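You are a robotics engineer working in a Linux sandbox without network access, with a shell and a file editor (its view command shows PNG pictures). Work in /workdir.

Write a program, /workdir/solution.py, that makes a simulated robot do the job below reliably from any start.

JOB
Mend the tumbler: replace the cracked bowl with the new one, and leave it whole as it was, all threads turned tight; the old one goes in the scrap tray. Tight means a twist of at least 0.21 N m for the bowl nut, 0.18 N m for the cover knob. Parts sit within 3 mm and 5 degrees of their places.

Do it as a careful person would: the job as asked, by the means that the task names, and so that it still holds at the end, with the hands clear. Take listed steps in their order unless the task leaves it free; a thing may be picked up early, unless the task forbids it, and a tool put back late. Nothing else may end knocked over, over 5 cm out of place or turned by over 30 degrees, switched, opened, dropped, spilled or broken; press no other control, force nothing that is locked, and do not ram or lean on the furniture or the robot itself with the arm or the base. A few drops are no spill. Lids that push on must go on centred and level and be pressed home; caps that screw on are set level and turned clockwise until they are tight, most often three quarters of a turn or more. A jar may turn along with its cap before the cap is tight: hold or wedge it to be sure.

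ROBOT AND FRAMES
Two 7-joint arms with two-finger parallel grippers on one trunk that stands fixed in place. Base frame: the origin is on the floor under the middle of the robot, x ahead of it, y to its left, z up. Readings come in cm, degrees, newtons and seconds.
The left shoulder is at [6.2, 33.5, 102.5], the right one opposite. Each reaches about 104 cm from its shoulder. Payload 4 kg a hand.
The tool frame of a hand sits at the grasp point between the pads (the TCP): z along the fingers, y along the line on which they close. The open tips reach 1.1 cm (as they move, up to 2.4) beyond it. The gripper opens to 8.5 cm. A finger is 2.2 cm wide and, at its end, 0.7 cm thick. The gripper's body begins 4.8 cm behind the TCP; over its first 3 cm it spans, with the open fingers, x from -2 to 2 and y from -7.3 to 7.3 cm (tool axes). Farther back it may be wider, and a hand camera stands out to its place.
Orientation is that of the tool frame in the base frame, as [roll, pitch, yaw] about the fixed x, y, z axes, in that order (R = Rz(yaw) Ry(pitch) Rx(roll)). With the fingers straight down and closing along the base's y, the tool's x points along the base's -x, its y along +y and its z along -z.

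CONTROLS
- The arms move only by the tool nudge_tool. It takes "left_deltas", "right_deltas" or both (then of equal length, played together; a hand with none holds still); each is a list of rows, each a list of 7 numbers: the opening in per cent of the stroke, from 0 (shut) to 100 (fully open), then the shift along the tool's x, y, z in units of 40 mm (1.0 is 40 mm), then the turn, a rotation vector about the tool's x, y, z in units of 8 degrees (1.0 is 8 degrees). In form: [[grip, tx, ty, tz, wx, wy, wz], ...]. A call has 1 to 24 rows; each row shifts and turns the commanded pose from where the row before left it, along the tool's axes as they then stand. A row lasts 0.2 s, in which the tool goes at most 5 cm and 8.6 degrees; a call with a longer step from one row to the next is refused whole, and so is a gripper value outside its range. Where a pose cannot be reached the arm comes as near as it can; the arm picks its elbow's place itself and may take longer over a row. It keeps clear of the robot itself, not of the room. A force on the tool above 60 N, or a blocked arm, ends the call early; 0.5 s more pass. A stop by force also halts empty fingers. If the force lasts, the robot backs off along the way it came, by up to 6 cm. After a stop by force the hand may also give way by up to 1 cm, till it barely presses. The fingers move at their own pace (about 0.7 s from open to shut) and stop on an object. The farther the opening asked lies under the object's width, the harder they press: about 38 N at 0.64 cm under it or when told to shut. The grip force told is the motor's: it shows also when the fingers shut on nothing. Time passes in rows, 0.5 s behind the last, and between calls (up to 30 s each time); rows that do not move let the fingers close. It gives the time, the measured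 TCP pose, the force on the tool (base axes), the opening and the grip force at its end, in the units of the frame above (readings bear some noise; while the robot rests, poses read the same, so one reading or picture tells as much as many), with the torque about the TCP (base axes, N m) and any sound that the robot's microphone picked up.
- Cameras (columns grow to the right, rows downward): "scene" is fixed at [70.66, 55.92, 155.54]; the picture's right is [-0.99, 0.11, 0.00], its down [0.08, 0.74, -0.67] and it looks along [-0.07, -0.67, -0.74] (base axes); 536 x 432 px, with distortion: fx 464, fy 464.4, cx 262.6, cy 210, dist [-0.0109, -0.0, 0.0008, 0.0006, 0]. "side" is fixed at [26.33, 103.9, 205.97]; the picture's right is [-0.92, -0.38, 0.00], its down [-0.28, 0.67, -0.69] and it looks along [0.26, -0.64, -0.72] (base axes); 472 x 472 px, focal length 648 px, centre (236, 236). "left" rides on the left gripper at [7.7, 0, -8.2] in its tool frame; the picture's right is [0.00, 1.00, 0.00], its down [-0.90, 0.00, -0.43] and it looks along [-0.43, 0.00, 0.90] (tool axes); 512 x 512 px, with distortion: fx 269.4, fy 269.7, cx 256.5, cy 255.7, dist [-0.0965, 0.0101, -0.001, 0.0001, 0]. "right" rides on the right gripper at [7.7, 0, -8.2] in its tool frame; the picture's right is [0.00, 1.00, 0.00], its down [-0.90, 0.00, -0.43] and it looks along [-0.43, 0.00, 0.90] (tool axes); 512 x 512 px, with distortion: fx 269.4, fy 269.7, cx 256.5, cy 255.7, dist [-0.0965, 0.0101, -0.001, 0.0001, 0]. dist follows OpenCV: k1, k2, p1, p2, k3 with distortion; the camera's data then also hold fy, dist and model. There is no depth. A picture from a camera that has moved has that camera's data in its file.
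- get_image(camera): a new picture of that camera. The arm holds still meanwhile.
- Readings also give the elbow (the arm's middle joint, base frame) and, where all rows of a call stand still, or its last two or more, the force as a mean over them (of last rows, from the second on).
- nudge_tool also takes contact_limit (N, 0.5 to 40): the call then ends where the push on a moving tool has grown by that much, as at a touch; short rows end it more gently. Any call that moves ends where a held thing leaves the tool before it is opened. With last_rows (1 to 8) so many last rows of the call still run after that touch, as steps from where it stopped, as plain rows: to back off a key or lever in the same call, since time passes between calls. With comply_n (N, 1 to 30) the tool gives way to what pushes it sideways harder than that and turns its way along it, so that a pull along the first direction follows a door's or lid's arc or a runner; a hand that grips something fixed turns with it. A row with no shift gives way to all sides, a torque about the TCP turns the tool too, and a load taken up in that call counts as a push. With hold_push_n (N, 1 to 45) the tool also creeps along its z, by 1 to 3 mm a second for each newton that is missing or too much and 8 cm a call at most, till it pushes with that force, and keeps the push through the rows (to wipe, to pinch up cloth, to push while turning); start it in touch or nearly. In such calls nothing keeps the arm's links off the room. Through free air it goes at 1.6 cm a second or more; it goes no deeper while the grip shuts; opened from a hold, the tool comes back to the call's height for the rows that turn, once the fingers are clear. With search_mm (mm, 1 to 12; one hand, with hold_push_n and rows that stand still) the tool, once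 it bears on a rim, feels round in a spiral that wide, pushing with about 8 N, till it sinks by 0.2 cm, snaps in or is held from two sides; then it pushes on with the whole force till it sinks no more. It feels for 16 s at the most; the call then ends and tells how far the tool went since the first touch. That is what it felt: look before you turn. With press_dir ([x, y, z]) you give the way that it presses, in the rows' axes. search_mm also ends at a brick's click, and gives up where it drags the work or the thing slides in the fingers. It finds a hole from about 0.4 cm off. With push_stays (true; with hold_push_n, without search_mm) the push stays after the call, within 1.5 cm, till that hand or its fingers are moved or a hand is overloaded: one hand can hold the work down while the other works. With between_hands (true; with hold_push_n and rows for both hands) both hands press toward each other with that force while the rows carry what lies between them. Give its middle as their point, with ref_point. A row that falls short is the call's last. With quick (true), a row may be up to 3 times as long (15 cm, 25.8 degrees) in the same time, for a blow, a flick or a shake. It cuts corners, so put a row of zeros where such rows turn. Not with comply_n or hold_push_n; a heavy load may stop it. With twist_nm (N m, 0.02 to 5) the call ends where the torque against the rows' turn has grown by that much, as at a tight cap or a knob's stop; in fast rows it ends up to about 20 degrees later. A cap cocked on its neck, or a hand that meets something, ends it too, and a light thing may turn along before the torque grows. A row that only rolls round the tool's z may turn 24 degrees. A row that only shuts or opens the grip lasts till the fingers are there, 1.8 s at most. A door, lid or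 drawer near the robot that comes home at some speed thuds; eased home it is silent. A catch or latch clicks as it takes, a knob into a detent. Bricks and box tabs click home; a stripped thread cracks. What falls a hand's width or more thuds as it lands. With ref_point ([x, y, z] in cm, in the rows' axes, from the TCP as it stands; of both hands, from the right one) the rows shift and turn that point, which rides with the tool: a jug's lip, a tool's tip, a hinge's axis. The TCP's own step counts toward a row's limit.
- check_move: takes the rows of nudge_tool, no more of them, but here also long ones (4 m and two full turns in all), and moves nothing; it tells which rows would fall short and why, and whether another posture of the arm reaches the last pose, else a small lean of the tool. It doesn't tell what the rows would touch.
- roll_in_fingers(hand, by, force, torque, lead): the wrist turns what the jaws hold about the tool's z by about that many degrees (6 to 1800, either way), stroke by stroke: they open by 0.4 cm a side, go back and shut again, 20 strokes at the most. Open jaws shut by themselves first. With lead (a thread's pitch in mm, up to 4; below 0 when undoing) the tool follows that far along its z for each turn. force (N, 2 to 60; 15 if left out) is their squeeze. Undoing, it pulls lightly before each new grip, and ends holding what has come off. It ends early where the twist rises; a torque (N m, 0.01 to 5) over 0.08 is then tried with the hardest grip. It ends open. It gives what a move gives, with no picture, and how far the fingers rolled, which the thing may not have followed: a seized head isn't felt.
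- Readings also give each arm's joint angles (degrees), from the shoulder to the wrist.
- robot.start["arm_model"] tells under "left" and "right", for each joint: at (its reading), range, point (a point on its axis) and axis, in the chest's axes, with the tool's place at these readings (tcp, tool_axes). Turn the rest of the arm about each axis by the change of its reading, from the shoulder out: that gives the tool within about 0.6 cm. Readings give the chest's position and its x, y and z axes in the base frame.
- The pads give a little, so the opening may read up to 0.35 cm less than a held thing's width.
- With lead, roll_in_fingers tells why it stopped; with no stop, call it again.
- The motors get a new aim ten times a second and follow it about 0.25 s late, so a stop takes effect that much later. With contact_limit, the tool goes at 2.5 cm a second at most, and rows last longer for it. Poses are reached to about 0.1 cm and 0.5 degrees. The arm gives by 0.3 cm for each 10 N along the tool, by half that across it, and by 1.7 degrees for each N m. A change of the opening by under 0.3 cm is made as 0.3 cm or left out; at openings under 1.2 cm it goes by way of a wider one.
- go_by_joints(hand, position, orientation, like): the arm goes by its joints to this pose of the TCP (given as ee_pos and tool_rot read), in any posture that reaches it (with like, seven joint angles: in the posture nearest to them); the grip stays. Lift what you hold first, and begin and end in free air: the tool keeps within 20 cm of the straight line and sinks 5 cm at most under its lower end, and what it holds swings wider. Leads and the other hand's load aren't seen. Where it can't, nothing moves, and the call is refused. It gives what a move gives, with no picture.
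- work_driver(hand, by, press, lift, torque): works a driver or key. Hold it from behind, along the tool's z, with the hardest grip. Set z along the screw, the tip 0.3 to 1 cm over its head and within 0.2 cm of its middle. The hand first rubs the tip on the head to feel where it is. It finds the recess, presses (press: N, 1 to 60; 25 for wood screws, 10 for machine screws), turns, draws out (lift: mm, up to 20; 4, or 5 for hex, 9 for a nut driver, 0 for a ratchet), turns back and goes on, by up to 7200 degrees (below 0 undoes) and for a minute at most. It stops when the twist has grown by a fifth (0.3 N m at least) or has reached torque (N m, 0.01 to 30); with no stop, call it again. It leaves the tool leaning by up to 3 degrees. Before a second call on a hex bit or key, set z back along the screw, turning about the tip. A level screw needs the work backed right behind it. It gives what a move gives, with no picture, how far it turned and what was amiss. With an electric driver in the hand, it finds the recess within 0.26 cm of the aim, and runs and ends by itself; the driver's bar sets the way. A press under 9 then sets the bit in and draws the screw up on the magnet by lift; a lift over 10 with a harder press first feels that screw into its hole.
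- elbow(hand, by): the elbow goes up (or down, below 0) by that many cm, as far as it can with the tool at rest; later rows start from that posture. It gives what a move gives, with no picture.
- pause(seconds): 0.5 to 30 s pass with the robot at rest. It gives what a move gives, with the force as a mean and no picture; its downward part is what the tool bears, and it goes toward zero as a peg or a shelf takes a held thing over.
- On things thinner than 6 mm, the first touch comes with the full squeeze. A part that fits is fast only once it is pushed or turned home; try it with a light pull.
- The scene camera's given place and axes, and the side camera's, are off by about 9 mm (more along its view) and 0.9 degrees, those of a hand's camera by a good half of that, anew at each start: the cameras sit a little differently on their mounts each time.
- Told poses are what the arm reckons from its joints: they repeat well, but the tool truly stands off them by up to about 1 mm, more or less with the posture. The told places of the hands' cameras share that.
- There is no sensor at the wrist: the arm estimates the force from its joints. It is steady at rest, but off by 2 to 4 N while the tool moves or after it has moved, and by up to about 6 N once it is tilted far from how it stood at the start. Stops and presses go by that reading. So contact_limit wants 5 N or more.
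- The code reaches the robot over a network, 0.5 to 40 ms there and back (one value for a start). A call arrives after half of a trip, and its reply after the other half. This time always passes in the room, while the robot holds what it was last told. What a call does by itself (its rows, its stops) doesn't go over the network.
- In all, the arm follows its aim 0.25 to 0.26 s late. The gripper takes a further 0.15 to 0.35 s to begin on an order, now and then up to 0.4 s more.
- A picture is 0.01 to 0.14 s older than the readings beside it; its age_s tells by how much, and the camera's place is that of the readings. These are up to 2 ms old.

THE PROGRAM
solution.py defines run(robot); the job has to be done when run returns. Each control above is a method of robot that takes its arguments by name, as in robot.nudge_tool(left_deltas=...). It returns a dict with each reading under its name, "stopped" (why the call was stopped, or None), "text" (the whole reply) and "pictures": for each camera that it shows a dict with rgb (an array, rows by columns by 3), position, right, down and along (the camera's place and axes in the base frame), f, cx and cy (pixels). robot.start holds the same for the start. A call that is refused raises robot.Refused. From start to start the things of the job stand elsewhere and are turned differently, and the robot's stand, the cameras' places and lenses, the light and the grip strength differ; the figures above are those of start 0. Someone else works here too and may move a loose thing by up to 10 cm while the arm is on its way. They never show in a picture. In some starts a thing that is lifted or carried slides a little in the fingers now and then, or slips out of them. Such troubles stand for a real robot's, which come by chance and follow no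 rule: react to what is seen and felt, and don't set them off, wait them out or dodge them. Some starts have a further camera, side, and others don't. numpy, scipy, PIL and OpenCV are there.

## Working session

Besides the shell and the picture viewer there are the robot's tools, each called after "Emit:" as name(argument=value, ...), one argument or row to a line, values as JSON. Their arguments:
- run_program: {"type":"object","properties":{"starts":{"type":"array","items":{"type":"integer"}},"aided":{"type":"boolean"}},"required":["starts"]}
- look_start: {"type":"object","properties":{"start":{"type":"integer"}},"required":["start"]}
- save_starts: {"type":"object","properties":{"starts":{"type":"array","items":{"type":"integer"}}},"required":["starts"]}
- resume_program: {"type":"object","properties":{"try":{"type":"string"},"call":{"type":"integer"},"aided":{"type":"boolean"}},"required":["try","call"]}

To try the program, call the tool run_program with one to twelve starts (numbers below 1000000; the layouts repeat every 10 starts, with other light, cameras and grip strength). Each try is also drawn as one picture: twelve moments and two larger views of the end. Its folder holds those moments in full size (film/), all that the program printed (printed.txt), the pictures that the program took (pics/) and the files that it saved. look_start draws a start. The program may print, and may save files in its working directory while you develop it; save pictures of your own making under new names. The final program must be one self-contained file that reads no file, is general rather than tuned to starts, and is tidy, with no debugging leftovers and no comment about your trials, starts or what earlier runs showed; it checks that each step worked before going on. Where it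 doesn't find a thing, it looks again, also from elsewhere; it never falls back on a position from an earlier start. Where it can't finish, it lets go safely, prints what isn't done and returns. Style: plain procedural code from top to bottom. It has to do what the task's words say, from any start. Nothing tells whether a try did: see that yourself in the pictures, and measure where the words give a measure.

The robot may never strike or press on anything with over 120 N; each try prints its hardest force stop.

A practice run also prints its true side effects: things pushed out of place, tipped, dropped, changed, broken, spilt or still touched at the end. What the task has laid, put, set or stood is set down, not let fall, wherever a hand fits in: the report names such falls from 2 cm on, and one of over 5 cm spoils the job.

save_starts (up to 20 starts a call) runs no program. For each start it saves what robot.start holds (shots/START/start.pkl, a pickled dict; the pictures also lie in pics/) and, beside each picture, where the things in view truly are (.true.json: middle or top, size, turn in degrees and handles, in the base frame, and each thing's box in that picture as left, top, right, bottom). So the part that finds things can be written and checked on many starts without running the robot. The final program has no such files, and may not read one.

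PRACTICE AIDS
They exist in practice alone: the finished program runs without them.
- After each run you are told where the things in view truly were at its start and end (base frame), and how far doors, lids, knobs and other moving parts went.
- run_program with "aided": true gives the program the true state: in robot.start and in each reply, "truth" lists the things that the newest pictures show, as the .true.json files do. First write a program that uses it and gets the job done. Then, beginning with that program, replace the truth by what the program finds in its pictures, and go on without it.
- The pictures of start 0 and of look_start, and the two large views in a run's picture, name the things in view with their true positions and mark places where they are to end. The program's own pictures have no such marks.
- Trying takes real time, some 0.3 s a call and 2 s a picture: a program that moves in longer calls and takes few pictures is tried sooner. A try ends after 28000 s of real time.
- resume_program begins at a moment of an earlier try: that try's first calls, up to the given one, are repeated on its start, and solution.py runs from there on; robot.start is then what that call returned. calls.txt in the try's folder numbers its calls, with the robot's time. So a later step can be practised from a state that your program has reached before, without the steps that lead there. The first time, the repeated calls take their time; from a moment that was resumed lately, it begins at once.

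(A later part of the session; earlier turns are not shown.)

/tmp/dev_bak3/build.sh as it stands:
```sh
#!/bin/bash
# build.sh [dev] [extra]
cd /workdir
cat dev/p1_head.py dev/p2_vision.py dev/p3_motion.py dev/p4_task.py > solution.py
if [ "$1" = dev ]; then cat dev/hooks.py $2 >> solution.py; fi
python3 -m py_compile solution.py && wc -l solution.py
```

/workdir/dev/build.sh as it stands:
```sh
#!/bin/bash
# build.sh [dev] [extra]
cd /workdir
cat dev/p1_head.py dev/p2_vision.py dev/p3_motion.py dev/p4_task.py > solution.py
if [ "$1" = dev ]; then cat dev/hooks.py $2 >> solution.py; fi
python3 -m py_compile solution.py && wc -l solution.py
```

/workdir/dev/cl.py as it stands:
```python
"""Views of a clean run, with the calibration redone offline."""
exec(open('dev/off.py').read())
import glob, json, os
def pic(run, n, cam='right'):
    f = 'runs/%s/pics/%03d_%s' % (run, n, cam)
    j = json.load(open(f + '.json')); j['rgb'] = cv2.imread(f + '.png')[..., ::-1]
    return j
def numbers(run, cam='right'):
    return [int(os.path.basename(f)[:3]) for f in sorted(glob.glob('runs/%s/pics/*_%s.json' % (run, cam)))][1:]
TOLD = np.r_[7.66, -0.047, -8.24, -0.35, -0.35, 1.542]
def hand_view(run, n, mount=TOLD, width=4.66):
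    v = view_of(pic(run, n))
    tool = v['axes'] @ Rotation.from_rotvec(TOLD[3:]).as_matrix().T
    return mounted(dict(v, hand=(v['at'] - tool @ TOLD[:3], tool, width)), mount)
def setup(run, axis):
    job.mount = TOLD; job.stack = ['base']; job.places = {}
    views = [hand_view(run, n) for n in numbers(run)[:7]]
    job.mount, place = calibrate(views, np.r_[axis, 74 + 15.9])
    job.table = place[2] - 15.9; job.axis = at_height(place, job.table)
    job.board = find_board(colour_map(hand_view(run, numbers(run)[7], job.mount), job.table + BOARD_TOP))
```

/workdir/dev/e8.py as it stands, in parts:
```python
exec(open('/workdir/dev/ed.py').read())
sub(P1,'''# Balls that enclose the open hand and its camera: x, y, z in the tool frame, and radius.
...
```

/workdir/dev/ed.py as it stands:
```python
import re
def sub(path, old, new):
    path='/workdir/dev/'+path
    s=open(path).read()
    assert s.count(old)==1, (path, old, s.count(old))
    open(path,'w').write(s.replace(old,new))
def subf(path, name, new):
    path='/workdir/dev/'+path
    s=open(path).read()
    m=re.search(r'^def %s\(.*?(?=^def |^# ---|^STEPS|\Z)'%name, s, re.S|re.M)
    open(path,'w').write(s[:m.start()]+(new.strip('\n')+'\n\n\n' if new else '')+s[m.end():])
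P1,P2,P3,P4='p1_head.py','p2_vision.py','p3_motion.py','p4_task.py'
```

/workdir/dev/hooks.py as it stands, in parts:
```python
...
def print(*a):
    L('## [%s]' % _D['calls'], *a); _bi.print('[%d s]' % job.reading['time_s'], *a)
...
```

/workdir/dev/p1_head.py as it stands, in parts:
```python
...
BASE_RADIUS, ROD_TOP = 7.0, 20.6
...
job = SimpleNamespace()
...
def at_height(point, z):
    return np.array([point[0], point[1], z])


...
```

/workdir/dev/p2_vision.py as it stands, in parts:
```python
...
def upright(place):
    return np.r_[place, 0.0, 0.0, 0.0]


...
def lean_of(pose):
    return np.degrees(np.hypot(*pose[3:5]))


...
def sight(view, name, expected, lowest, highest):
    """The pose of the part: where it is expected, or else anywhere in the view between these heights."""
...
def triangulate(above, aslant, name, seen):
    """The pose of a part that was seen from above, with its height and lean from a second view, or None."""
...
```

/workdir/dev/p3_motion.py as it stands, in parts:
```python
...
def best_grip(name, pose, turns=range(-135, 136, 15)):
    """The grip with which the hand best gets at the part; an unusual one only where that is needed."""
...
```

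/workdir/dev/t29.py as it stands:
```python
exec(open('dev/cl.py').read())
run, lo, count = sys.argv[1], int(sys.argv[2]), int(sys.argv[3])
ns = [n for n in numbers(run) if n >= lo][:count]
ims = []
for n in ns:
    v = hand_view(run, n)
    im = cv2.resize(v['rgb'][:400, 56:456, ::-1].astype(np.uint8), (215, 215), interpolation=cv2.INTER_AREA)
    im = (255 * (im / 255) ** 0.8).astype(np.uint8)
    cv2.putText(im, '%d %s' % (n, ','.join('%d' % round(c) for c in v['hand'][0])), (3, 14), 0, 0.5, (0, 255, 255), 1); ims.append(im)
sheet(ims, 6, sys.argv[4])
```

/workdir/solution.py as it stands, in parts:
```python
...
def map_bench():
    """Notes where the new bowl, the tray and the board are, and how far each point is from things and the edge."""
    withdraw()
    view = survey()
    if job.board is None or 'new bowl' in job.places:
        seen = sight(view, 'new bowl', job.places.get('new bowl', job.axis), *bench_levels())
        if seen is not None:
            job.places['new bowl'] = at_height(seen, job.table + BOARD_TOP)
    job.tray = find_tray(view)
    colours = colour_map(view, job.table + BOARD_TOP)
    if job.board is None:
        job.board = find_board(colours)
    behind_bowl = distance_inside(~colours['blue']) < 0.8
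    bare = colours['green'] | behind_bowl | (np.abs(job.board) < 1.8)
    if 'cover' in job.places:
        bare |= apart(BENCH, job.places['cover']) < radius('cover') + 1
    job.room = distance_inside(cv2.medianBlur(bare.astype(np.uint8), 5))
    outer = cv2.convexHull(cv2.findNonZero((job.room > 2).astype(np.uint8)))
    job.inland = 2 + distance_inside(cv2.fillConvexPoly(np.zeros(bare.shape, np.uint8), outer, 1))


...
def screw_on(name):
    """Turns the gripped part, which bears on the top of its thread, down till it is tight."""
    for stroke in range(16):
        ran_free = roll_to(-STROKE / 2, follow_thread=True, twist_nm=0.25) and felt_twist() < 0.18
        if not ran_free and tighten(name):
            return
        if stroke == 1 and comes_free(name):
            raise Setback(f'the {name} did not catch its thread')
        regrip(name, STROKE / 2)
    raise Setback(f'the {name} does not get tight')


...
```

Emit:
run_program(
  starts=[830420,841531,852642,863753,874864,885975,896086,907197,918208,929319,930425,941539],
)

```text
start 830420: the program ran to its end; ended at 1031 s after 570 calls; force stops 0; side effects: none; picture: runs/033_start830420/film.png
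truly, at the start (base frame, cm): vibratory tumbler base middle [68.4, -13.7, 84.3], turned -85.0 degrees; new bowl middle [63.5, -35.2, 78.4], turned -175.0 degrees; tumbler cover middle [68.4, -13.7, 91.7], turned -85.0 degrees; cover knob middle [68.4, -13.7, 94.4], turned -85.0 degrees; cracked bowl middle [68.4, -13.7, 87.0], turned -85.0 degrees; scrap tray top [63.1, 14.1, 74.4], turned -96.0 degrees; scrap tray middle [63.1, 14.1, 75.3], turned -96.0 degrees
truly, at the end (base frame, cm): vibratory tumbler base middle [68.4, -13.7, 84.3], turned -85.0 degrees; new bowl middle [68.4, -13.6, 87.0], turned -155.0 degrees; spacer washer middle [68.4, -13.6, 89.5], turned -85.0 degrees; tumbler cover middle [68.5, -13.6, 91.7], turned -85.0 degrees; cover knob middle [68.4, -13.7, 94.4], turned -57.0 degrees; cracked bowl middle [63.2, 13.9, 77.9], turned -63.0 degrees; scrap tray top [63.1, 14.1, 74.4], turned -96.0 degrees; tumbler parts board middle [66.6, -44.8, 74.4], turned -87.0 degrees
Setback: the new bowl lay awkwardly and is laid down afresh.
The nut is tight: 0.39 N m.
The knob is tight: 0.42 N m.
The tumbler is mended and the cracked bowl is in the tray.

start 841531: the program ran to its end; ended at 942 s after 466 calls; force stops 0; side effects: none; picture: runs/033_start841531/film.png
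truly, at the start (base frame, cm): vibratory tumbler base middle [70.2, -12.1, 84.3], turned -34.0 degrees; new bowl middle [58.8, -52.4, 78.4], turned 60.0 degrees; tumbler cover middle [70.2, -12.1, 91.7], turned -34.0 degrees; cover knob middle [70.2, -12.1, 94.4], turned -34.0 degrees; cracked bowl middle [70.2, -12.1, 87.0], turned -34.0 degrees; scrap tray top [70.6, 15.6, 74.4], turned -86.0 degrees
truly, at the end (base frame, cm): vibratory tumbler base middle [70.2, -12.1, 84.3], turned -34.0 degrees; new bowl middle [70.3, -12.2, 87.0], turned 98.0 degrees; spacer washer middle [70.2, -12.2, 89.5], turned -38.0 degrees; tumbler cover middle [70.3, -12.1, 91.7], turned -34.0 degrees; bowl nut middle [70.2, -12.1, 90.7], turned 19.0 degrees; cover knob middle [70.2, -12.1, 94.4], turned -6.0 degrees; cracked bowl middle [70.8, 15.5, 77.9], turned -19.0 degrees; scrap tray top [70.6, 15.6, 74.4], turned -86.0 degrees; tumbler parts board middle [68.2, -42.8, 74.4], turned -88.0 degrees
The nut is tight: 0.26 N m.
The knob is tight: 0.38 N m.
The tumbler is mended and the cracked bowl is in the tray.

start 852642: the program ran to its end; ended at 920 s after 485 calls; force stops 0; side effects: none; picture: runs/033_start852642/film.png
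truly, at the start (base frame, cm): vibratory tumbler base middle [66.4, -14.6, 84.3], turned -105.0 degrees; new bowl middle [73.7, -40.1, 78.4], turned 81.0 degrees; tumbler cover middle [66.4, -14.6, 91.7], turned -105.0 degrees; cover knob middle [66.4, -14.6, 94.4], turned -105.0 degrees; cracked bowl middle [66.4, -14.6, 87.0], turned -105.0 degrees; scrap tray top [71.1, 11.3, 74.4], turned -77.0 degrees
truly, at the end (base frame, cm): vibratory tumbler base middle [66.4, -14.6, 84.3], turned -105.0 degrees; new bowl middle [66.4, -14.6, 87.0], turned 104.0 degrees; spacer washer middle [66.4, -14.5, 89.5], turned -75.0 degrees; tumbler cover middle [66.5, -14.5, 91.7], turned -104.0 degrees; bowl nut middle [66.4, -14.6, 90.7], turned -46.0 degrees; cover knob middle [66.4, -14.6, 94.4], turned -75.0 degrees; cracked bowl middle [71.1, 11.1, 77.9], turned -88.0 degrees; scrap tray top [71.1, 11.3, 74.4], turned -77.0 degrees; tumbler parts board middle [72.9, -42.8, 74.4], turned -81.0 degrees
The nut is tight: 0.40 N m.
The knob is tight: 0.25 N m.
The tumbler is mended and the cracked bowl is in the tray.

start 863753: the program ran to its end; ended at 946 s after 466 calls; force stops 0; side effects: none; picture: runs/033_start863753/film.png
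truly, at the start (base frame, cm): vibratory tumbler base middle [69.8, -11.2, 84.3], turned -93.0 degrees; new bowl middle [59.2, -40.1, 78.4], turned 66.0 degrees; tumbler cover middle [69.8, -11.2, 91.7], turned -93.0 degrees; cover knob middle [69.8, -11.2, 94.4], turned -93.0 degrees; cracked bowl middle [69.8, -11.2, 87.0], turned -93.0 degrees; scrap tray top [64.3, 13.9, 74.4], turned -86.0 degrees; scrap tray middle [64.3, 13.9, 75.3], turned -86.0 degrees
truly, at the end (base frame, cm): vibratory tumbler base middle [69.8, -11.2, 84.3], turned -93.0 degrees; new bowl middle [69.9, -11.2, 87.0], turned 92.0 degrees; spacer washer middle [69.8, -11.2, 89.5], turned -93.0 degrees; tumbler cover middle [69.9, -11.1, 91.7], turned -93.0 degrees; cover knob middle [69.8, -11.2, 94.4], turned -69.0 degrees; cracked bowl middle [64.4, 13.5, 77.9], turned -75.0 degrees; scrap tray top [64.3, 13.9, 74.4], turned -86.0 degrees; tumbler parts board middle [67.9, -38.3, 74.4], turned -85.0 degrees
The nut is tight: 0.26 N m.
The knob is tight: 0.35 N m.
The tumbler is mended and the cracked bowl is in the tray.

start 874864: the program ran to its end; ended at 937 s after 483 calls; force stops 0; side effects: none; picture: runs/033_start874864/film.png
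truly, at the start (base frame, cm): vibratory tumbler base middle [62.0, -6.6, 84.3], turned -57.0 degrees; new bowl middle [58.9, -31.7, 78.4], turned -91.0 degrees; tumbler cover middle [62.0, -6.6, 91.7], turned -57.0 degrees; cover knob middle [62.0, -6.6, 94.4], turned -57.0 degrees; cracked bowl middle [62.0, -6.6, 87.0], turned -57.0 degrees; scrap tray top [63.6, 16.8, 74.4], turned -98.0 degrees
truly, at the end (base frame, cm): vibratory tumbler base middle [62.0, -6.6, 84.3], turned -57.0 degrees; new bowl middle [61.9, -6.6, 87.0], turned -68.0 degrees; spacer washer middle [62.0, -6.6, 89.5], turned -56.0 degrees; tumbler cover middle [62.0, -6.6, 91.7], turned -57.0 degrees; cover knob middle [62.0, -6.6, 94.4], turned -30.0 degrees; cracked bowl middle [63.9, 17.0, 77.9], turned -41.0 degrees; scrap tray top [63.6, 16.8, 74.4], turned -98.0 degrees; tumbler parts board middle [69.7, -38.5, 74.4], turned -89.0 degrees
The nut is tight: 0.25 N m.
The knob is tight: 0.39 N m.
The tumbler is mended and the cracked bowl is in the tray.

start 885975: the program ran to its end; ended at 946 s after 453 calls; force stops 0; side effects: none; picture: runs/033_start885975/film.png
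truly, at the start (base frame, cm): vibratory tumbler base middle [68.0, -18.4, 84.3], turned -88.0 degrees; new bowl middle [65.5, -57.7, 78.4], turned 103.0 degrees; tumbler cover middle [68.0, -18.4, 91.7], turned -88.0 degrees; cover knob middle [68.0, -18.4, 94.4], turned -88.0 degrees; cracked bowl middle [68.0, -18.4, 87.0], turned -88.0 degrees; scrap tray top [75.5, 11.7, 74.4], turned -86.0 degrees
truly, at the end (base frame, cm): vibratory tumbler base middle [68.0, -18.4, 84.3], turned -88.0 degrees; new bowl middle [68.0, -18.3, 87.0], turned 136.0 degrees; spacer washer middle [68.0, -18.3, 89.5], turned -90.0 degrees; tumbler cover middle [68.1, -18.4, 91.7], turned -88.0 degrees; bowl nut middle [68.0, -18.4, 90.7], turned -149.0 degrees; cover knob middle [68.0, -18.4, 94.4], turned -60.0 degrees; cracked bowl middle [75.4, 11.5, 77.9], turned -69.0 degrees; scrap tray top [75.5, 11.7, 74.4], turned -86.0 degrees; tumbler parts board middle [73.5, -47.2, 74.4], turned -91.0 degrees
The nut is tight: 0.32 N m.
The knob is tight: 0.40 N m.
The tumbler is mended and the cracked bowl is in the tray.

start 896086: the program ran to its end; ended at 900 s after 437 calls; force stops 0; side effects: none; picture: runs/033_start896086/film.png
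truly, at the start (base frame, cm): vibratory tumbler base middle [68.3, -15.9, 84.3], turned -68.0 degrees; new bowl middle [63.3, -49.6, 78.4], turned 43.0 degrees; tumbler cover middle [68.3, -15.9, 91.7], turned -68.0 degrees; cover knob middle [68.3, -15.9, 94.4], turned -68.0 degrees; cracked bowl middle [68.3, -15.9, 87.0], turned -68.0 degrees; scrap tray top [72.9, 10.2, 74.4], turned -115.0 degrees
truly, at the end (base frame, cm): vibratory tumbler base middle [68.3, -15.9, 84.3], turned -68.0 degrees; new bowl middle [68.3, -16.0, 87.0], turned 75.0 degrees; spacer washer middle [68.3, -16.0, 89.5], turned -66.0 degrees; tumbler cover middle [68.4, -15.9, 91.7], turned -67.0 degrees; cover knob middle [68.3, -15.9, 94.4], turned -45.0 degrees; cracked bowl middle [73.0, 10.5, 77.9], turned -50.0 degrees; scrap tray top [72.9, 10.2, 74.4], turned -115.0 degrees; tumbler parts board middle [72.7, -47.6, 74.4], turned -84.0 degrees
The nut is tight: 0.29 N m.
The knob is tight: 0.36 N m.
The tumbler is mended and the cracked bowl is in the tray.

start 907197: the program ran to its end; ended at 890 s after 433 calls; force stops 0; side effects: none; picture: runs/033_start907197/film.png
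truly, at the start (base frame, cm): vibratory tumbler base middle [61.5, -4.3, 84.3], turned -107.0 degrees; new bowl middle [63.0, -42.3, 78.4], turned -53.0 degrees; tumbler cover middle [61.5, -4.3, 91.7], turned -107.0 degrees; cover knob middle [61.5, -4.3, 94.4], turned -107.0 degrees; cracked bowl middle [61.5, -4.3, 87.0], turned -107.0 degrees; scrap tray top [63.5, 20.8, 74.4], turned -73.0 degrees
truly, at the end (base frame, cm): vibratory tumbler base middle [61.5, -4.3, 84.3], turned -107.0 degrees; new bowl middle [61.5, -4.4, 87.0], turned -17.0 degrees; tumbler cover middle [61.6, -4.3, 91.7], turned -107.0 degrees; bowl nut middle [61.5, -4.3, 90.7], turned -54.0 degrees; cover knob middle [61.5, -4.3, 94.4], turned -79.0 degrees; cracked bowl middle [63.9, 21.2, 77.9], turned -91.0 degrees; scrap tray top [63.5, 20.8, 74.4], turned -73.0 degrees; tumbler parts board middle [67.0, -33.9, 74.4], turned -89.0 degrees
The nut is tight: 0.26 N m.
The knob is tight: 0.36 N m.
The tumbler is mended and the cracked bowl is in the tray.

start 918208: the program ran to its end; ended at 1013 s after 502 calls; force stops 0; side effects: none; picture: runs/033_start918208/film.png
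truly, at the start (base frame, cm): vibratory tumbler base middle [69.5, -13.3, 84.3], turned -88.0 degrees; new bowl middle [74.2, -36.9, 78.4], turned 132.0 degrees; tumbler cover middle [69.5, -13.3, 91.7], turned -88.0 degrees; cover knob middle [69.5, -13.3, 94.4], turned -88.0 degrees; cracked bowl middle [69.5, -13.3, 87.0], turned -88.0 degrees; scrap tray top [71.5, 10.7, 74.4], turned -83.0 degrees
truly, at the end (base frame, cm): vibratory tumbler base middle [69.5, -13.3, 84.3], turned -88.0 degrees; new bowl middle [69.5, -13.2, 87.0], turned 152.0 degrees; spacer washer middle [69.4, -13.2, 89.5], turned -88.0 degrees; tumbler cover middle [69.5, -13.2, 91.7], turned -88.0 degrees; bowl nut middle [69.5, -13.3, 90.7], turned 62.0 degrees; cover knob middle [69.5, -13.3, 94.4], turned -72.0 degrees; cracked bowl middle [71.7, 10.7, 77.9], turned -72.0 degrees; scrap tray top [71.5, 10.7, 74.4], turned -83.0 degrees; tumbler parts board middle [72.8, -45.5, 74.4], turned -91.0 degrees
Setback: the nut slipped out of the fingers.
The nut is tight: 0.31 N m.
The knob is tight: 0.36 N m.
The tumbler is mended and the cracked bowl is in the tray.

start 929319: the program ran to its end; ended at 1123 s after 556 calls; force stops 0; side effects: none; picture: runs/033_start929319/film.png
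truly, at the start (base frame, cm): vibratory tumbler base middle [67.9, -15.7, 84.3], turned -123.0 degrees; new bowl middle [65.0, -52.0, 78.4], turned -141.0 degrees; tumbler cover middle [67.9, -15.7, 91.7], turned -123.0 degrees; cover knob middle [67.9, -15.7, 94.4], turned -123.0 degrees; cracked bowl middle [67.9, -15.7, 87.0], turned -123.0 degrees; scrap tray top [75.4, 8.4, 74.4], turned -94.0 degrees
truly, at the end (base frame, cm): vibratory tumbler base middle [67.9, -15.7, 84.3], turned -123.0 degrees; new bowl middle [68.0, -15.6, 87.0], turned -107.0 degrees; spacer washer middle [67.8, -15.7, 89.5], turned -131.0 degrees; tumbler cover middle [67.9, -15.7, 91.7], turned -122.0 degrees; bowl nut middle [67.9, -15.7, 90.7], turned -63.0 degrees; cover knob middle [67.9, -15.7, 94.4], turned 166.0 degrees; cracked bowl middle [75.9, 8.3, 77.9], turned -108.0 degrees; scrap tray top [75.4, 8.4, 74.4], turned -94.0 degrees; tumbler parts board middle [72.5, -42.2, 74.4], turned -93.0 degrees
Setback: the washer slipped out of the fingers.
The nut is tight: 0.27 N m.
Setback: the knob slipped out of the fingers.
The knob is tight: 0.34 N m.
The tumbler is mended and the cracked bowl is in the tray.

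start 930425: the program ran to its end; ended at 930 s after 459 calls; force stops 0; side effects: none; picture: runs/033_start930425/film.png
truly, at the start (base frame, cm): vibratory tumbler base middle [68.0, -18.4, 84.3], turned -88.0 degrees; new bowl middle [65.5, -57.7, 78.4], turned 103.0 degrees; tumbler cover middle [68.0, -18.4, 91.7], turned -88.0 degrees; cover knob middle [68.0, -18.4, 94.4], turned -88.0 degrees; cracked bowl middle [68.0, -18.4, 87.0], turned -88.0 degrees; scrap tray top [75.5, 11.7, 74.4], turned -86.0 degrees
truly, at the end (base frame, cm): vibratory tumbler base middle [68.0, -18.4, 84.3], turned -88.0 degrees; new bowl middle [68.1, -18.4, 87.0], turned 139.0 degrees; spacer washer middle [68.0, -18.3, 89.5], turned -88.0 degrees; tumbler cover middle [68.1, -18.4, 91.7], turned -88.0 degrees; bowl nut middle [68.0, -18.4, 90.7], turned -32.0 degrees; cover knob middle [68.0, -18.4, 94.4], turned -56.0 degrees; cracked bowl middle [75.6, 11.8, 77.9], turned -68.0 degrees; scrap tray top [75.5, 11.7, 74.4], turned -86.0 degrees; tumbler parts board middle [73.5, -47.2, 74.4], turned -91.0 degrees
The nut is tight: 0.29 N m.
The knob is tight: 0.39 N m.
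The tumbler is mended and the cracked bowl is in the tray.

start 941539: the program ran to its end; ended at 888 s after 433 calls; force stops 0; side effects: none; picture: runs/033_start941539/film.png
truly, at the start (base frame, cm): vibratory tumbler base middle [67.9, -15.7, 84.3], turned -123.0 degrees; new bowl middle [65.0, -52.0, 78.4], turned -141.0 degrees; tumbler cover middle [67.9, -15.7, 91.7], turned -123.0 degrees; cover knob middle [67.9, -15.7, 94.4], turned -123.0 degrees; cracked bowl middle [67.9, -15.7, 87.0], turned -123.0 degrees; scrap tray top [75.4, 8.4, 74.4], turned -94.0 degrees
truly, at the end (base frame, cm): vibratory tumbler base middle [67.9, -15.7, 84.3], turned -123.0 degrees; new bowl middle [67.8, -15.7, 87.0], turned -107.0 degrees; spacer washer middle [68.0, -15.7, 89.5], turned -129.0 degrees; tumbler cover middle [68.0, -15.6, 91.7], turned -122.0 degrees; bowl nut middle [67.9, -15.7, 90.7], turned -68.0 degrees; cover knob middle [67.9, -15.7, 94.4], turned -98.0 degrees; cracked bowl middle [75.7, 8.5, 77.9], turned -107.0 degrees; scrap tray top [75.4, 8.4, 74.4], turned -94.0 degrees; tumbler parts board middle [72.5, -42.1, 74.4], turned -93.0 degrees
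The nut is tight: 0.31 N m.
The knob is tight: 0.45 N m.
The tumbler is mended and the cracked bowl is in the tray.
```

```bash
cd /workdir && R=($(ls runs | grep ^033_)); python3 dev/t20.py v/a.png ${R[@]:0:6}; python3 dev/t20.py v/b.png ${R[@]:6:6}; python3 dev/t29.py 033_start830420 215 30 v/c.png; awk '$1>=180{printf "%s:%s%s ", $1,$2,($4=="nudge_tool"?"":($4=="get_image"?"P":"J"))} END{print ""}' runs/033_start830420/calls.txt | fold -w 220
```

```text
180:434.1 181:435.2 182:436.3 183:438.2 184:440.9 185:443.2J 186:443.2P 187:445.6J 188:449.6 189:451.3 190:451.3P 191:452.2 192:452.2P 193:458.4 194:460.1 195:460.1P 196:461.7 197:463.2 198:463.2P 199:464.2 200:464.2P 20
1:465.3 202:468.2 203:469.5 204:470.9 205:471.6 206:472.7 207:476.6 208:479.1 209:480.2 210:481.1 211:482.6 212:484.1 213:484.1P 214:486.2 215:488.1 216:488.1P 217:490.7 218:490.7P 219:491.7 220:494.6 221:495.7 222:495.7
P 223:497.1 224:498.8 225:500.5 226:505.8 227:511.1 228:513.7 229:515.0 230:519.1 231:520.9 232:520.9P 233:523.1 234:523.1P 235:525.3 236:525.3P 237:527.8 238:531.0 239:531.0P 240:532.5 241:535.2 242:535.2P 243:538.7 244
:539.8 245:539.8P 246:541.4 247:544.5 248:546.2 249:551.5 250:553.5 251:554.6 252:557.7 253:559.0 254:559.0P 255:560.3 256:560.3P 257:561.7 258:561.7P 259:564.1 260:566.5 261:566.5P 262:568.6 263:571.2 264:571.2P 265:573
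.1 266:575.4 267:576.5 268:576.5P 269:577.7 270:580.2 271:581.9 272:582.6 273:588.1 274:590.1 275:591.3 276:594.0 277:594.7 278:595.8 279:596.5 280:597.2 281:597.9 282:598.6 283:599.8 284:601.9 285:603.0 286:610.5 287:61
1.4 288:612.9 289:618.4 290:619.1 291:620.2 292:626.9 293:627.8 294:630.7 295:631.4 296:632.5 297:633.2 298:634.0 299:634.7 300:635.4 301:636.9 302:639.0 303:640.3 304:645.7 305:647.0 306:652.3 307:653.0 308:654.4 309:65
8.3 310:659.4 311:662.1 312:662.8 313:663.9 314:664.6 315:665.3 316:666.0 317:666.9 318:667.8 319:669.9 320:671.0 321:676.4 322:677.5 323:682.9 324:683.6 325:684.9 326:686.9 327:688.0 328:688.7 329:689.5 330:690.6 331:69
1.3 332:692.0 333:692.7 334:693.4 335:694.5 336:696.5 337:697.6 338:703.0 339:704.1 340:709.4 341:710.1 342:711.5 343:712.9 344:714.0 345:714.7 346:715.4 347:716.5 348:717.3 349:718.0 350:718.7 351:719.4 352:720.5 353:72
2.6 354:723.7 355:724.7 356:725.8 357:726.9 358:727.6 359:728.7 360:729.4 361:730.1 362:730.9 363:731.6 364:732.5 365:734.4 366:735.5 367:738.3 368:739.4 369:740.4 370:741.1 371:742.4 372:743.1 373:743.8 374:744.5 375:74
5.2 376:746.4 377:748.4 378:749.7 379:750.9 380:752.0 381:752.9 382:753.6 383:754.8 384:755.5 385:756.2 386:756.9 387:757.6 388:758.7 389:760.6 390:762.0 391:762.9 392:764.0 393:765.2 394:765.9 395:767.2 396:767.9 397:76
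8.6 398:769.3 399:770.1 400:770.8 401:771.5 402:772.2 403:772.9 404:773.6 405:774.3 406:775.0 407:775.8 408:777.3 409:780.2 410:781.3 411:781.3P 412:782.7 413:782.7P 414:784.3 415:784.3P 416:785.8 417:788.3 418:788.3P 41
9:789.6 420:789.6P 421:790.7 422:791.4 423:794.7 424:796.0 425:796.0P 426:797.2 427:799.6 428:801.3 429:802.0 430:807.3 431:808.5 432:810.0 433:811.9 434:813.1 435:813.1P 436:814.4 437:814.5P 438:818.9 439:818.9P 440:820
.5 441:822.4 442:822.4P 443:824.0 444:826.5 445:826.5P 446:827.7 447:828.4 448:830.7 449:832.0 450:832.0P 451:833.3 452:835.2 453:836.9 454:837.6 455:840.5 456:843.5 457:845.0 458:849.5 459:850.2 460:851.5 461:852.2 462:
852.9 463:853.6 464:854.3 465:855.9 466:858.0 467:859.3 468:866.3 469:867.2 470:868.8 471:874.3 472:875.0 473:876.3 474:882.6 475:883.7 476:889.1 477:889.9 478:891.2 479:896.0 480:897.1 481:899.1 482:899.8 483:900.9 484:
901.6 485:902.4 486:903.1 487:903.8 488:904.7 489:906.8 490:908.1 491:916.1 492:917.0 493:922.5 494:923.2 495:924.3 496:930.7 497:931.6 498:933.6 499:934.3 500:935.6 501:936.3 502:937.0 503:937.7 504:938.5 505:939.6 506:
941.7 507:942.8 508:944.6 509:945.7 510:946.5 511:947.2 512:948.5 513:949.2 514:949.9 515:950.6 516:951.3 517:952.4 518:954.6 519:955.9 520:958.9 521:960.0 522:961.0 523:961.7 524:962.8 525:963.5 526:964.2 527:964.9 528:
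965.6 529:966.8 530:968.8 531:969.9 532:975.4 533:976.5 534:982.0 535:982.7 536:984.0 537:989.6 538:990.7 539:994.1 540:994.8 541:996.0 542:996.7 543:997.4 544:998.1 545:998.8 546:999.5 547:1000.2 548:1000.9 549:1001.6 5
50:1002.3 551:1003.0 552:1003.8 553:1004.5 554:1005.8 555:1007.3 556:1008.4 557:1008.4P 558:1011.9 559:1011.9P 560:1014.2 561:1016.6J 562:1016.6P 563:1018.9J 564:1022.9 565:1024.8 566:1024.8P 567:1025.8 568:1025.8P 569:1
028.6 570:1031.3 
```

View /workdir/v/a.png

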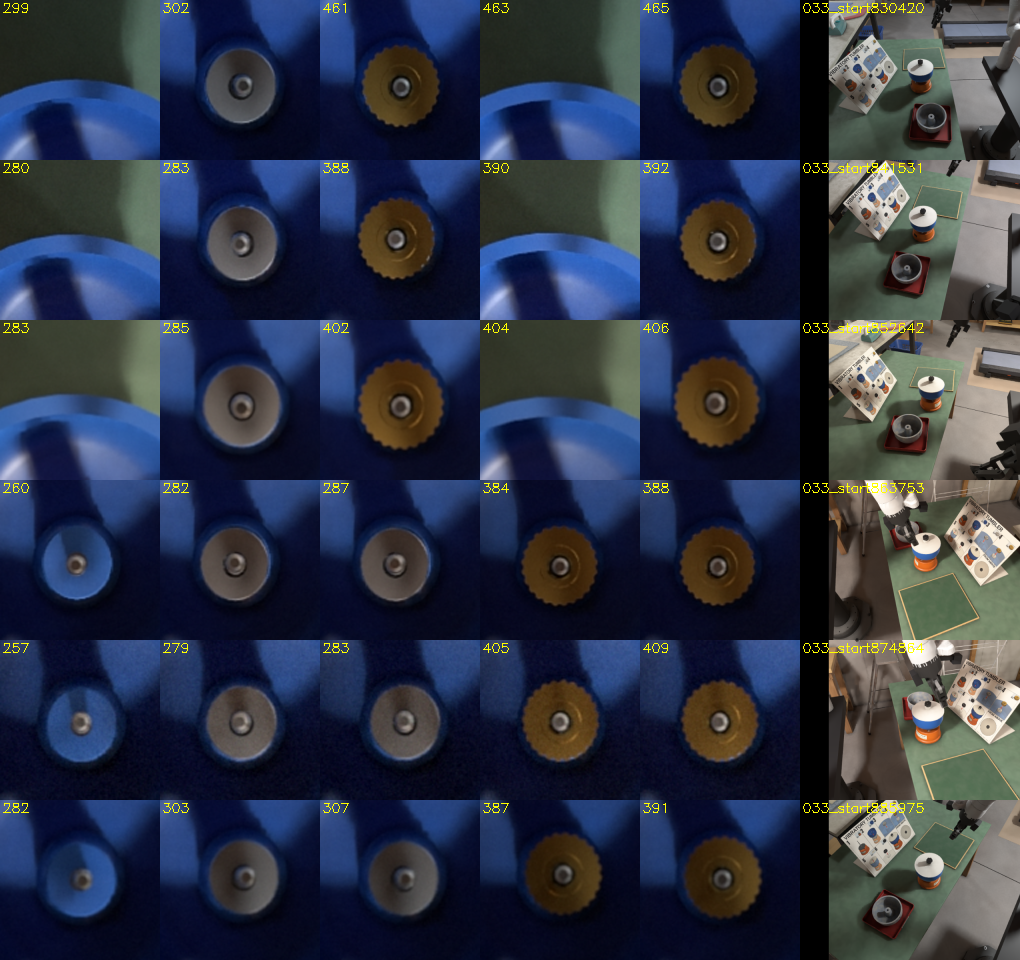

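View /workdir/v/b.png

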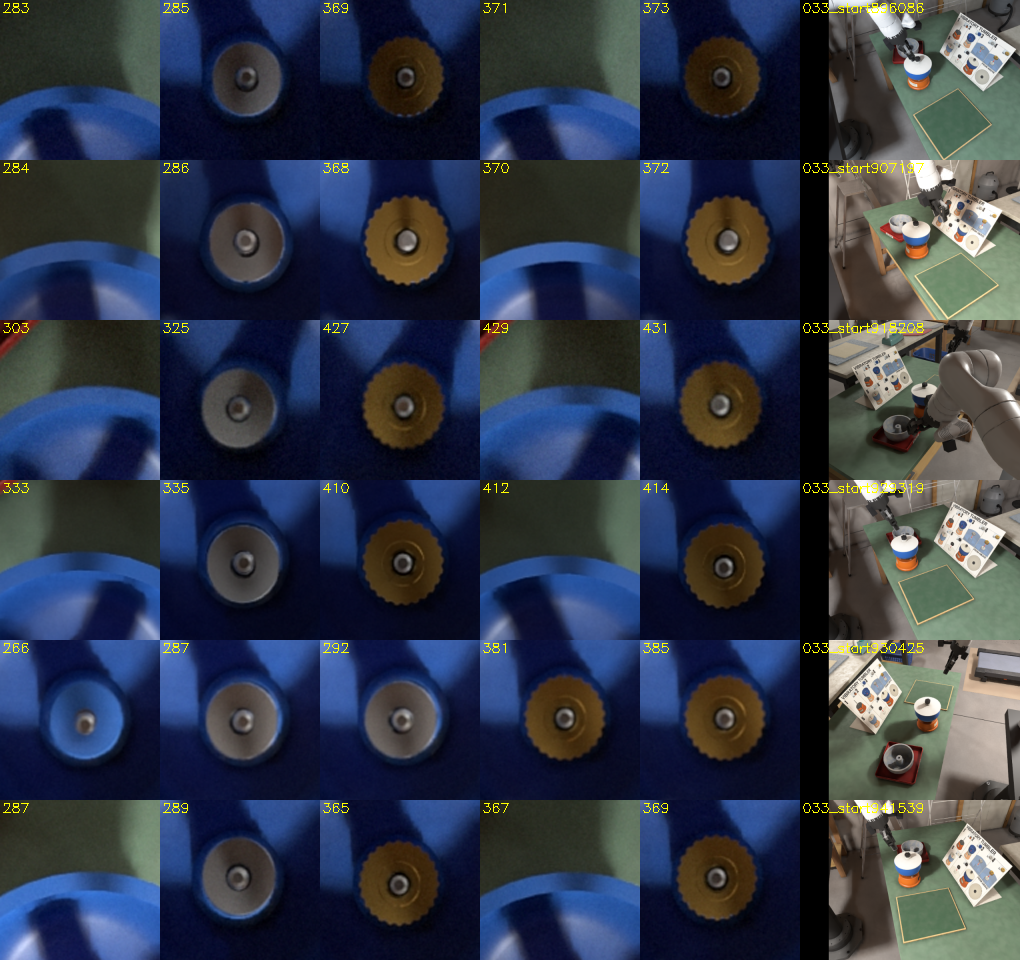

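View /workdir/v/c.png

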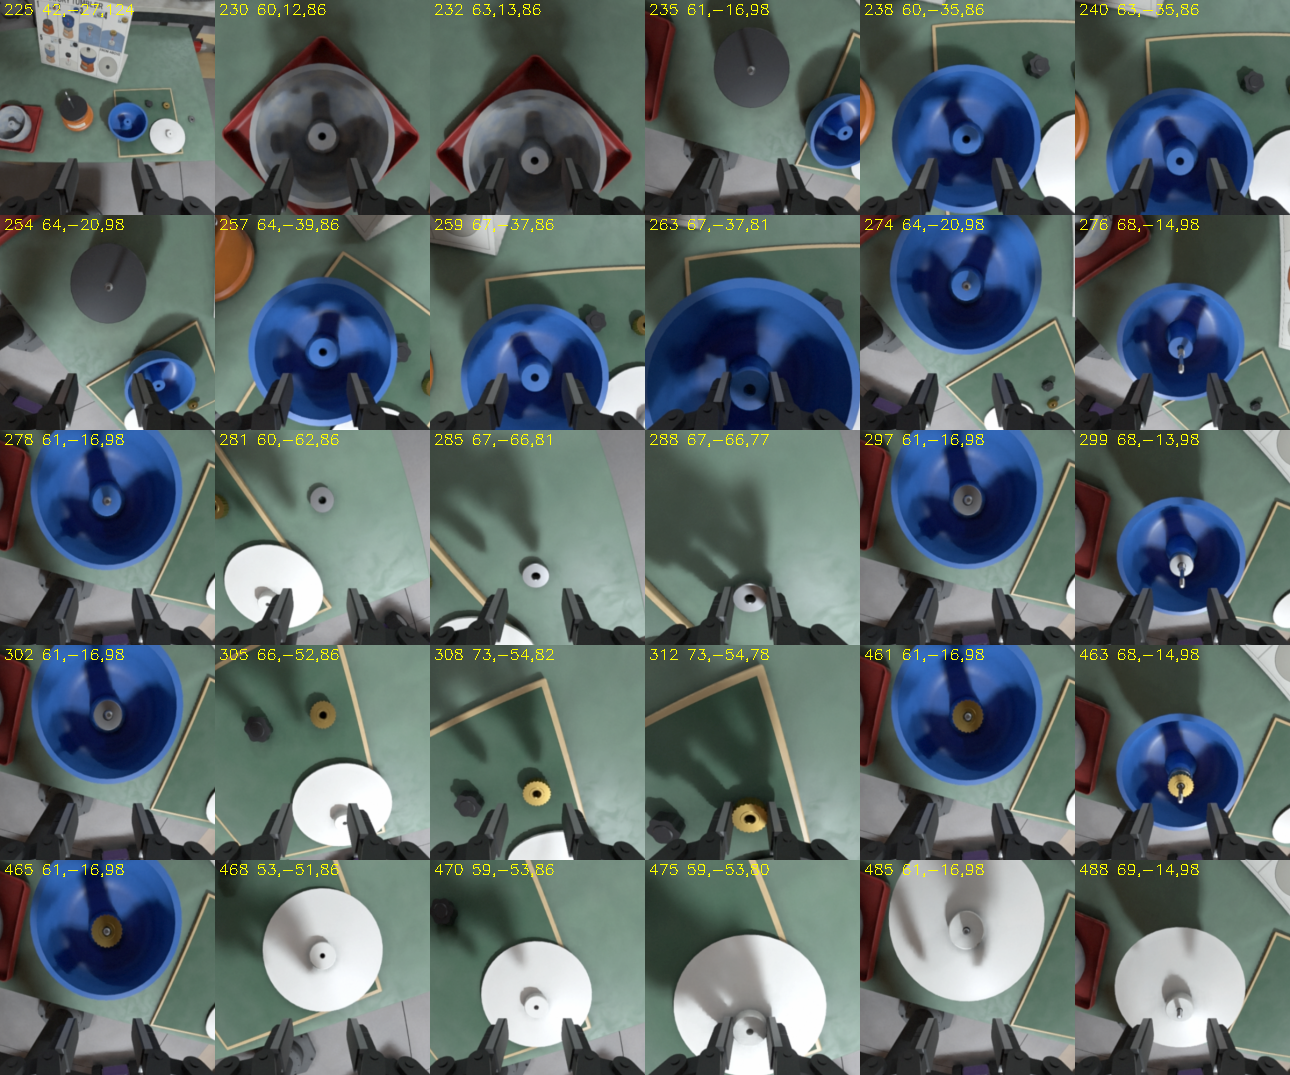

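```bash
cd /workdir && cat > dev/t37.py <<'EOF'
exec(open('dev/cl.py').read())
exec(open('dev/p3_motion.py').read()); exec(open('dev/p4_task.py').read())
run='033_start830420'
job.attempt=0; job.obstacles=[]; job.held=None; job.fallen=None; job.tilt=0
setup(run,[68.4,-13.7]); print(job.table,job.mount)
job.places={'knob':np.array([74,-46,job.table+.9]),'nut':np.array([73,-54,job.table+.9]),'washer':np.array([67,-66,job.table]),'cover':np.array([59,-53,job.table+.9]),'new bowl':np.array([63.5,-35.2,job.table+.9])}
for a,b in ((238,240),(257,259)):
    A,B=hand_view(run,a,job.mount),hand_view(run,b,job.mount)
    s=sight(A,'new bowl',job.places['new bowl'],job.table,job.table+ROD_TOP); t=triangulate(A,B,'new bowl',s)
    g=best_grip('new bowl',upright(at_height(t,job.table+.9)))
    print(s,t,'dz %.2f lean %.1f'%(t[2]-job.table-.9,lean_of(t)),g.tilt,g.turn,g.room.min())
EOF
python3 dev/t37.py; python3 - <<'EOF'
import glob
# strokes used per thread: count the slow tighten bursts and long rolls
for f in sorted(glob.glob('/workdir/runs/0[23]*/calls.txt')):
    n=sum(1 for _ in open(f))
    if n>520 and 'Setback' not in open(f.replace('calls.txt','printed.txt')).read(): print(f,n)
EOF
```

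```text
74.20737910873247 [ 7.552  0.166 -8.285 -0.349 -0.342  1.539]
[ 63.369 -35.111  75.121  -0.      0.      0.   ] [ 63.25  -35.078  75.117   0.045  -0.012   0.   ] dz 0.01 lean 2.7 25 0 7.738949287657103
[ 67.082 -37.057  75.138  -0.     -0.      0.   ] [ 67.117 -37.022  75.128  -0.009  -0.011   0.   ] dz 0.02 lean 0.8 25 0 7.381164225510856
/workdir/runs/023_start58/calls.txt 542
/workdir/runs/024_start8730/calls.txt 528
```

```bash
cd /workdir && cat > /tmp/ed3.py <<'EOF'
exec(open('/workdir/dev/ed.py').read())
sub(P4,"for stroke in range(16):","for stroke in range(24):")
sub(P3,"cv2.findNonZero((job.room > 2).astype(np.uint8))","cv2.findNonZero((job.room >= min(job.room.max(), 2)).astype(np.uint8))")
EOF
python3 /tmp/ed3.py && dev/build.sh && awk 'length>120' solution.py; cp solution.py dev/clean_034.py; diff dev/clean_033.py solution.py; python3 dev/t32.py v/a.png 024_start8730 024_start4396
```

```text
1303 solution.py
769c769
<     outer = cv2.convexHull(cv2.findNonZero((job.room > 2).astype(np.uint8)))
---
>     outer = cv2.convexHull(cv2.findNonZero((job.room >= min(job.room.max(), 2)).astype(np.uint8)))
1058c1058
<     for stroke in range(16):
---
>     for stroke in range(24):
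024_start8730 [ 68. -14.] knob g3.5 [ 74 -46] e27 r2 cover g4.6 [ 60 -53] e13 r13 nut g2.9 [ 69 -65] e11 r1 washer g2.0 [ 76 -39] e29 r1
024_start4396 [ 68. -16.] knob g3.3 [ 63 -69] e11 r4 cover g7.1 [ 80 -40] e28 r-3 nut g1.3 [ 57 -30] e5 r19 washer g1.2 [ 71 -59] e19 r1
```

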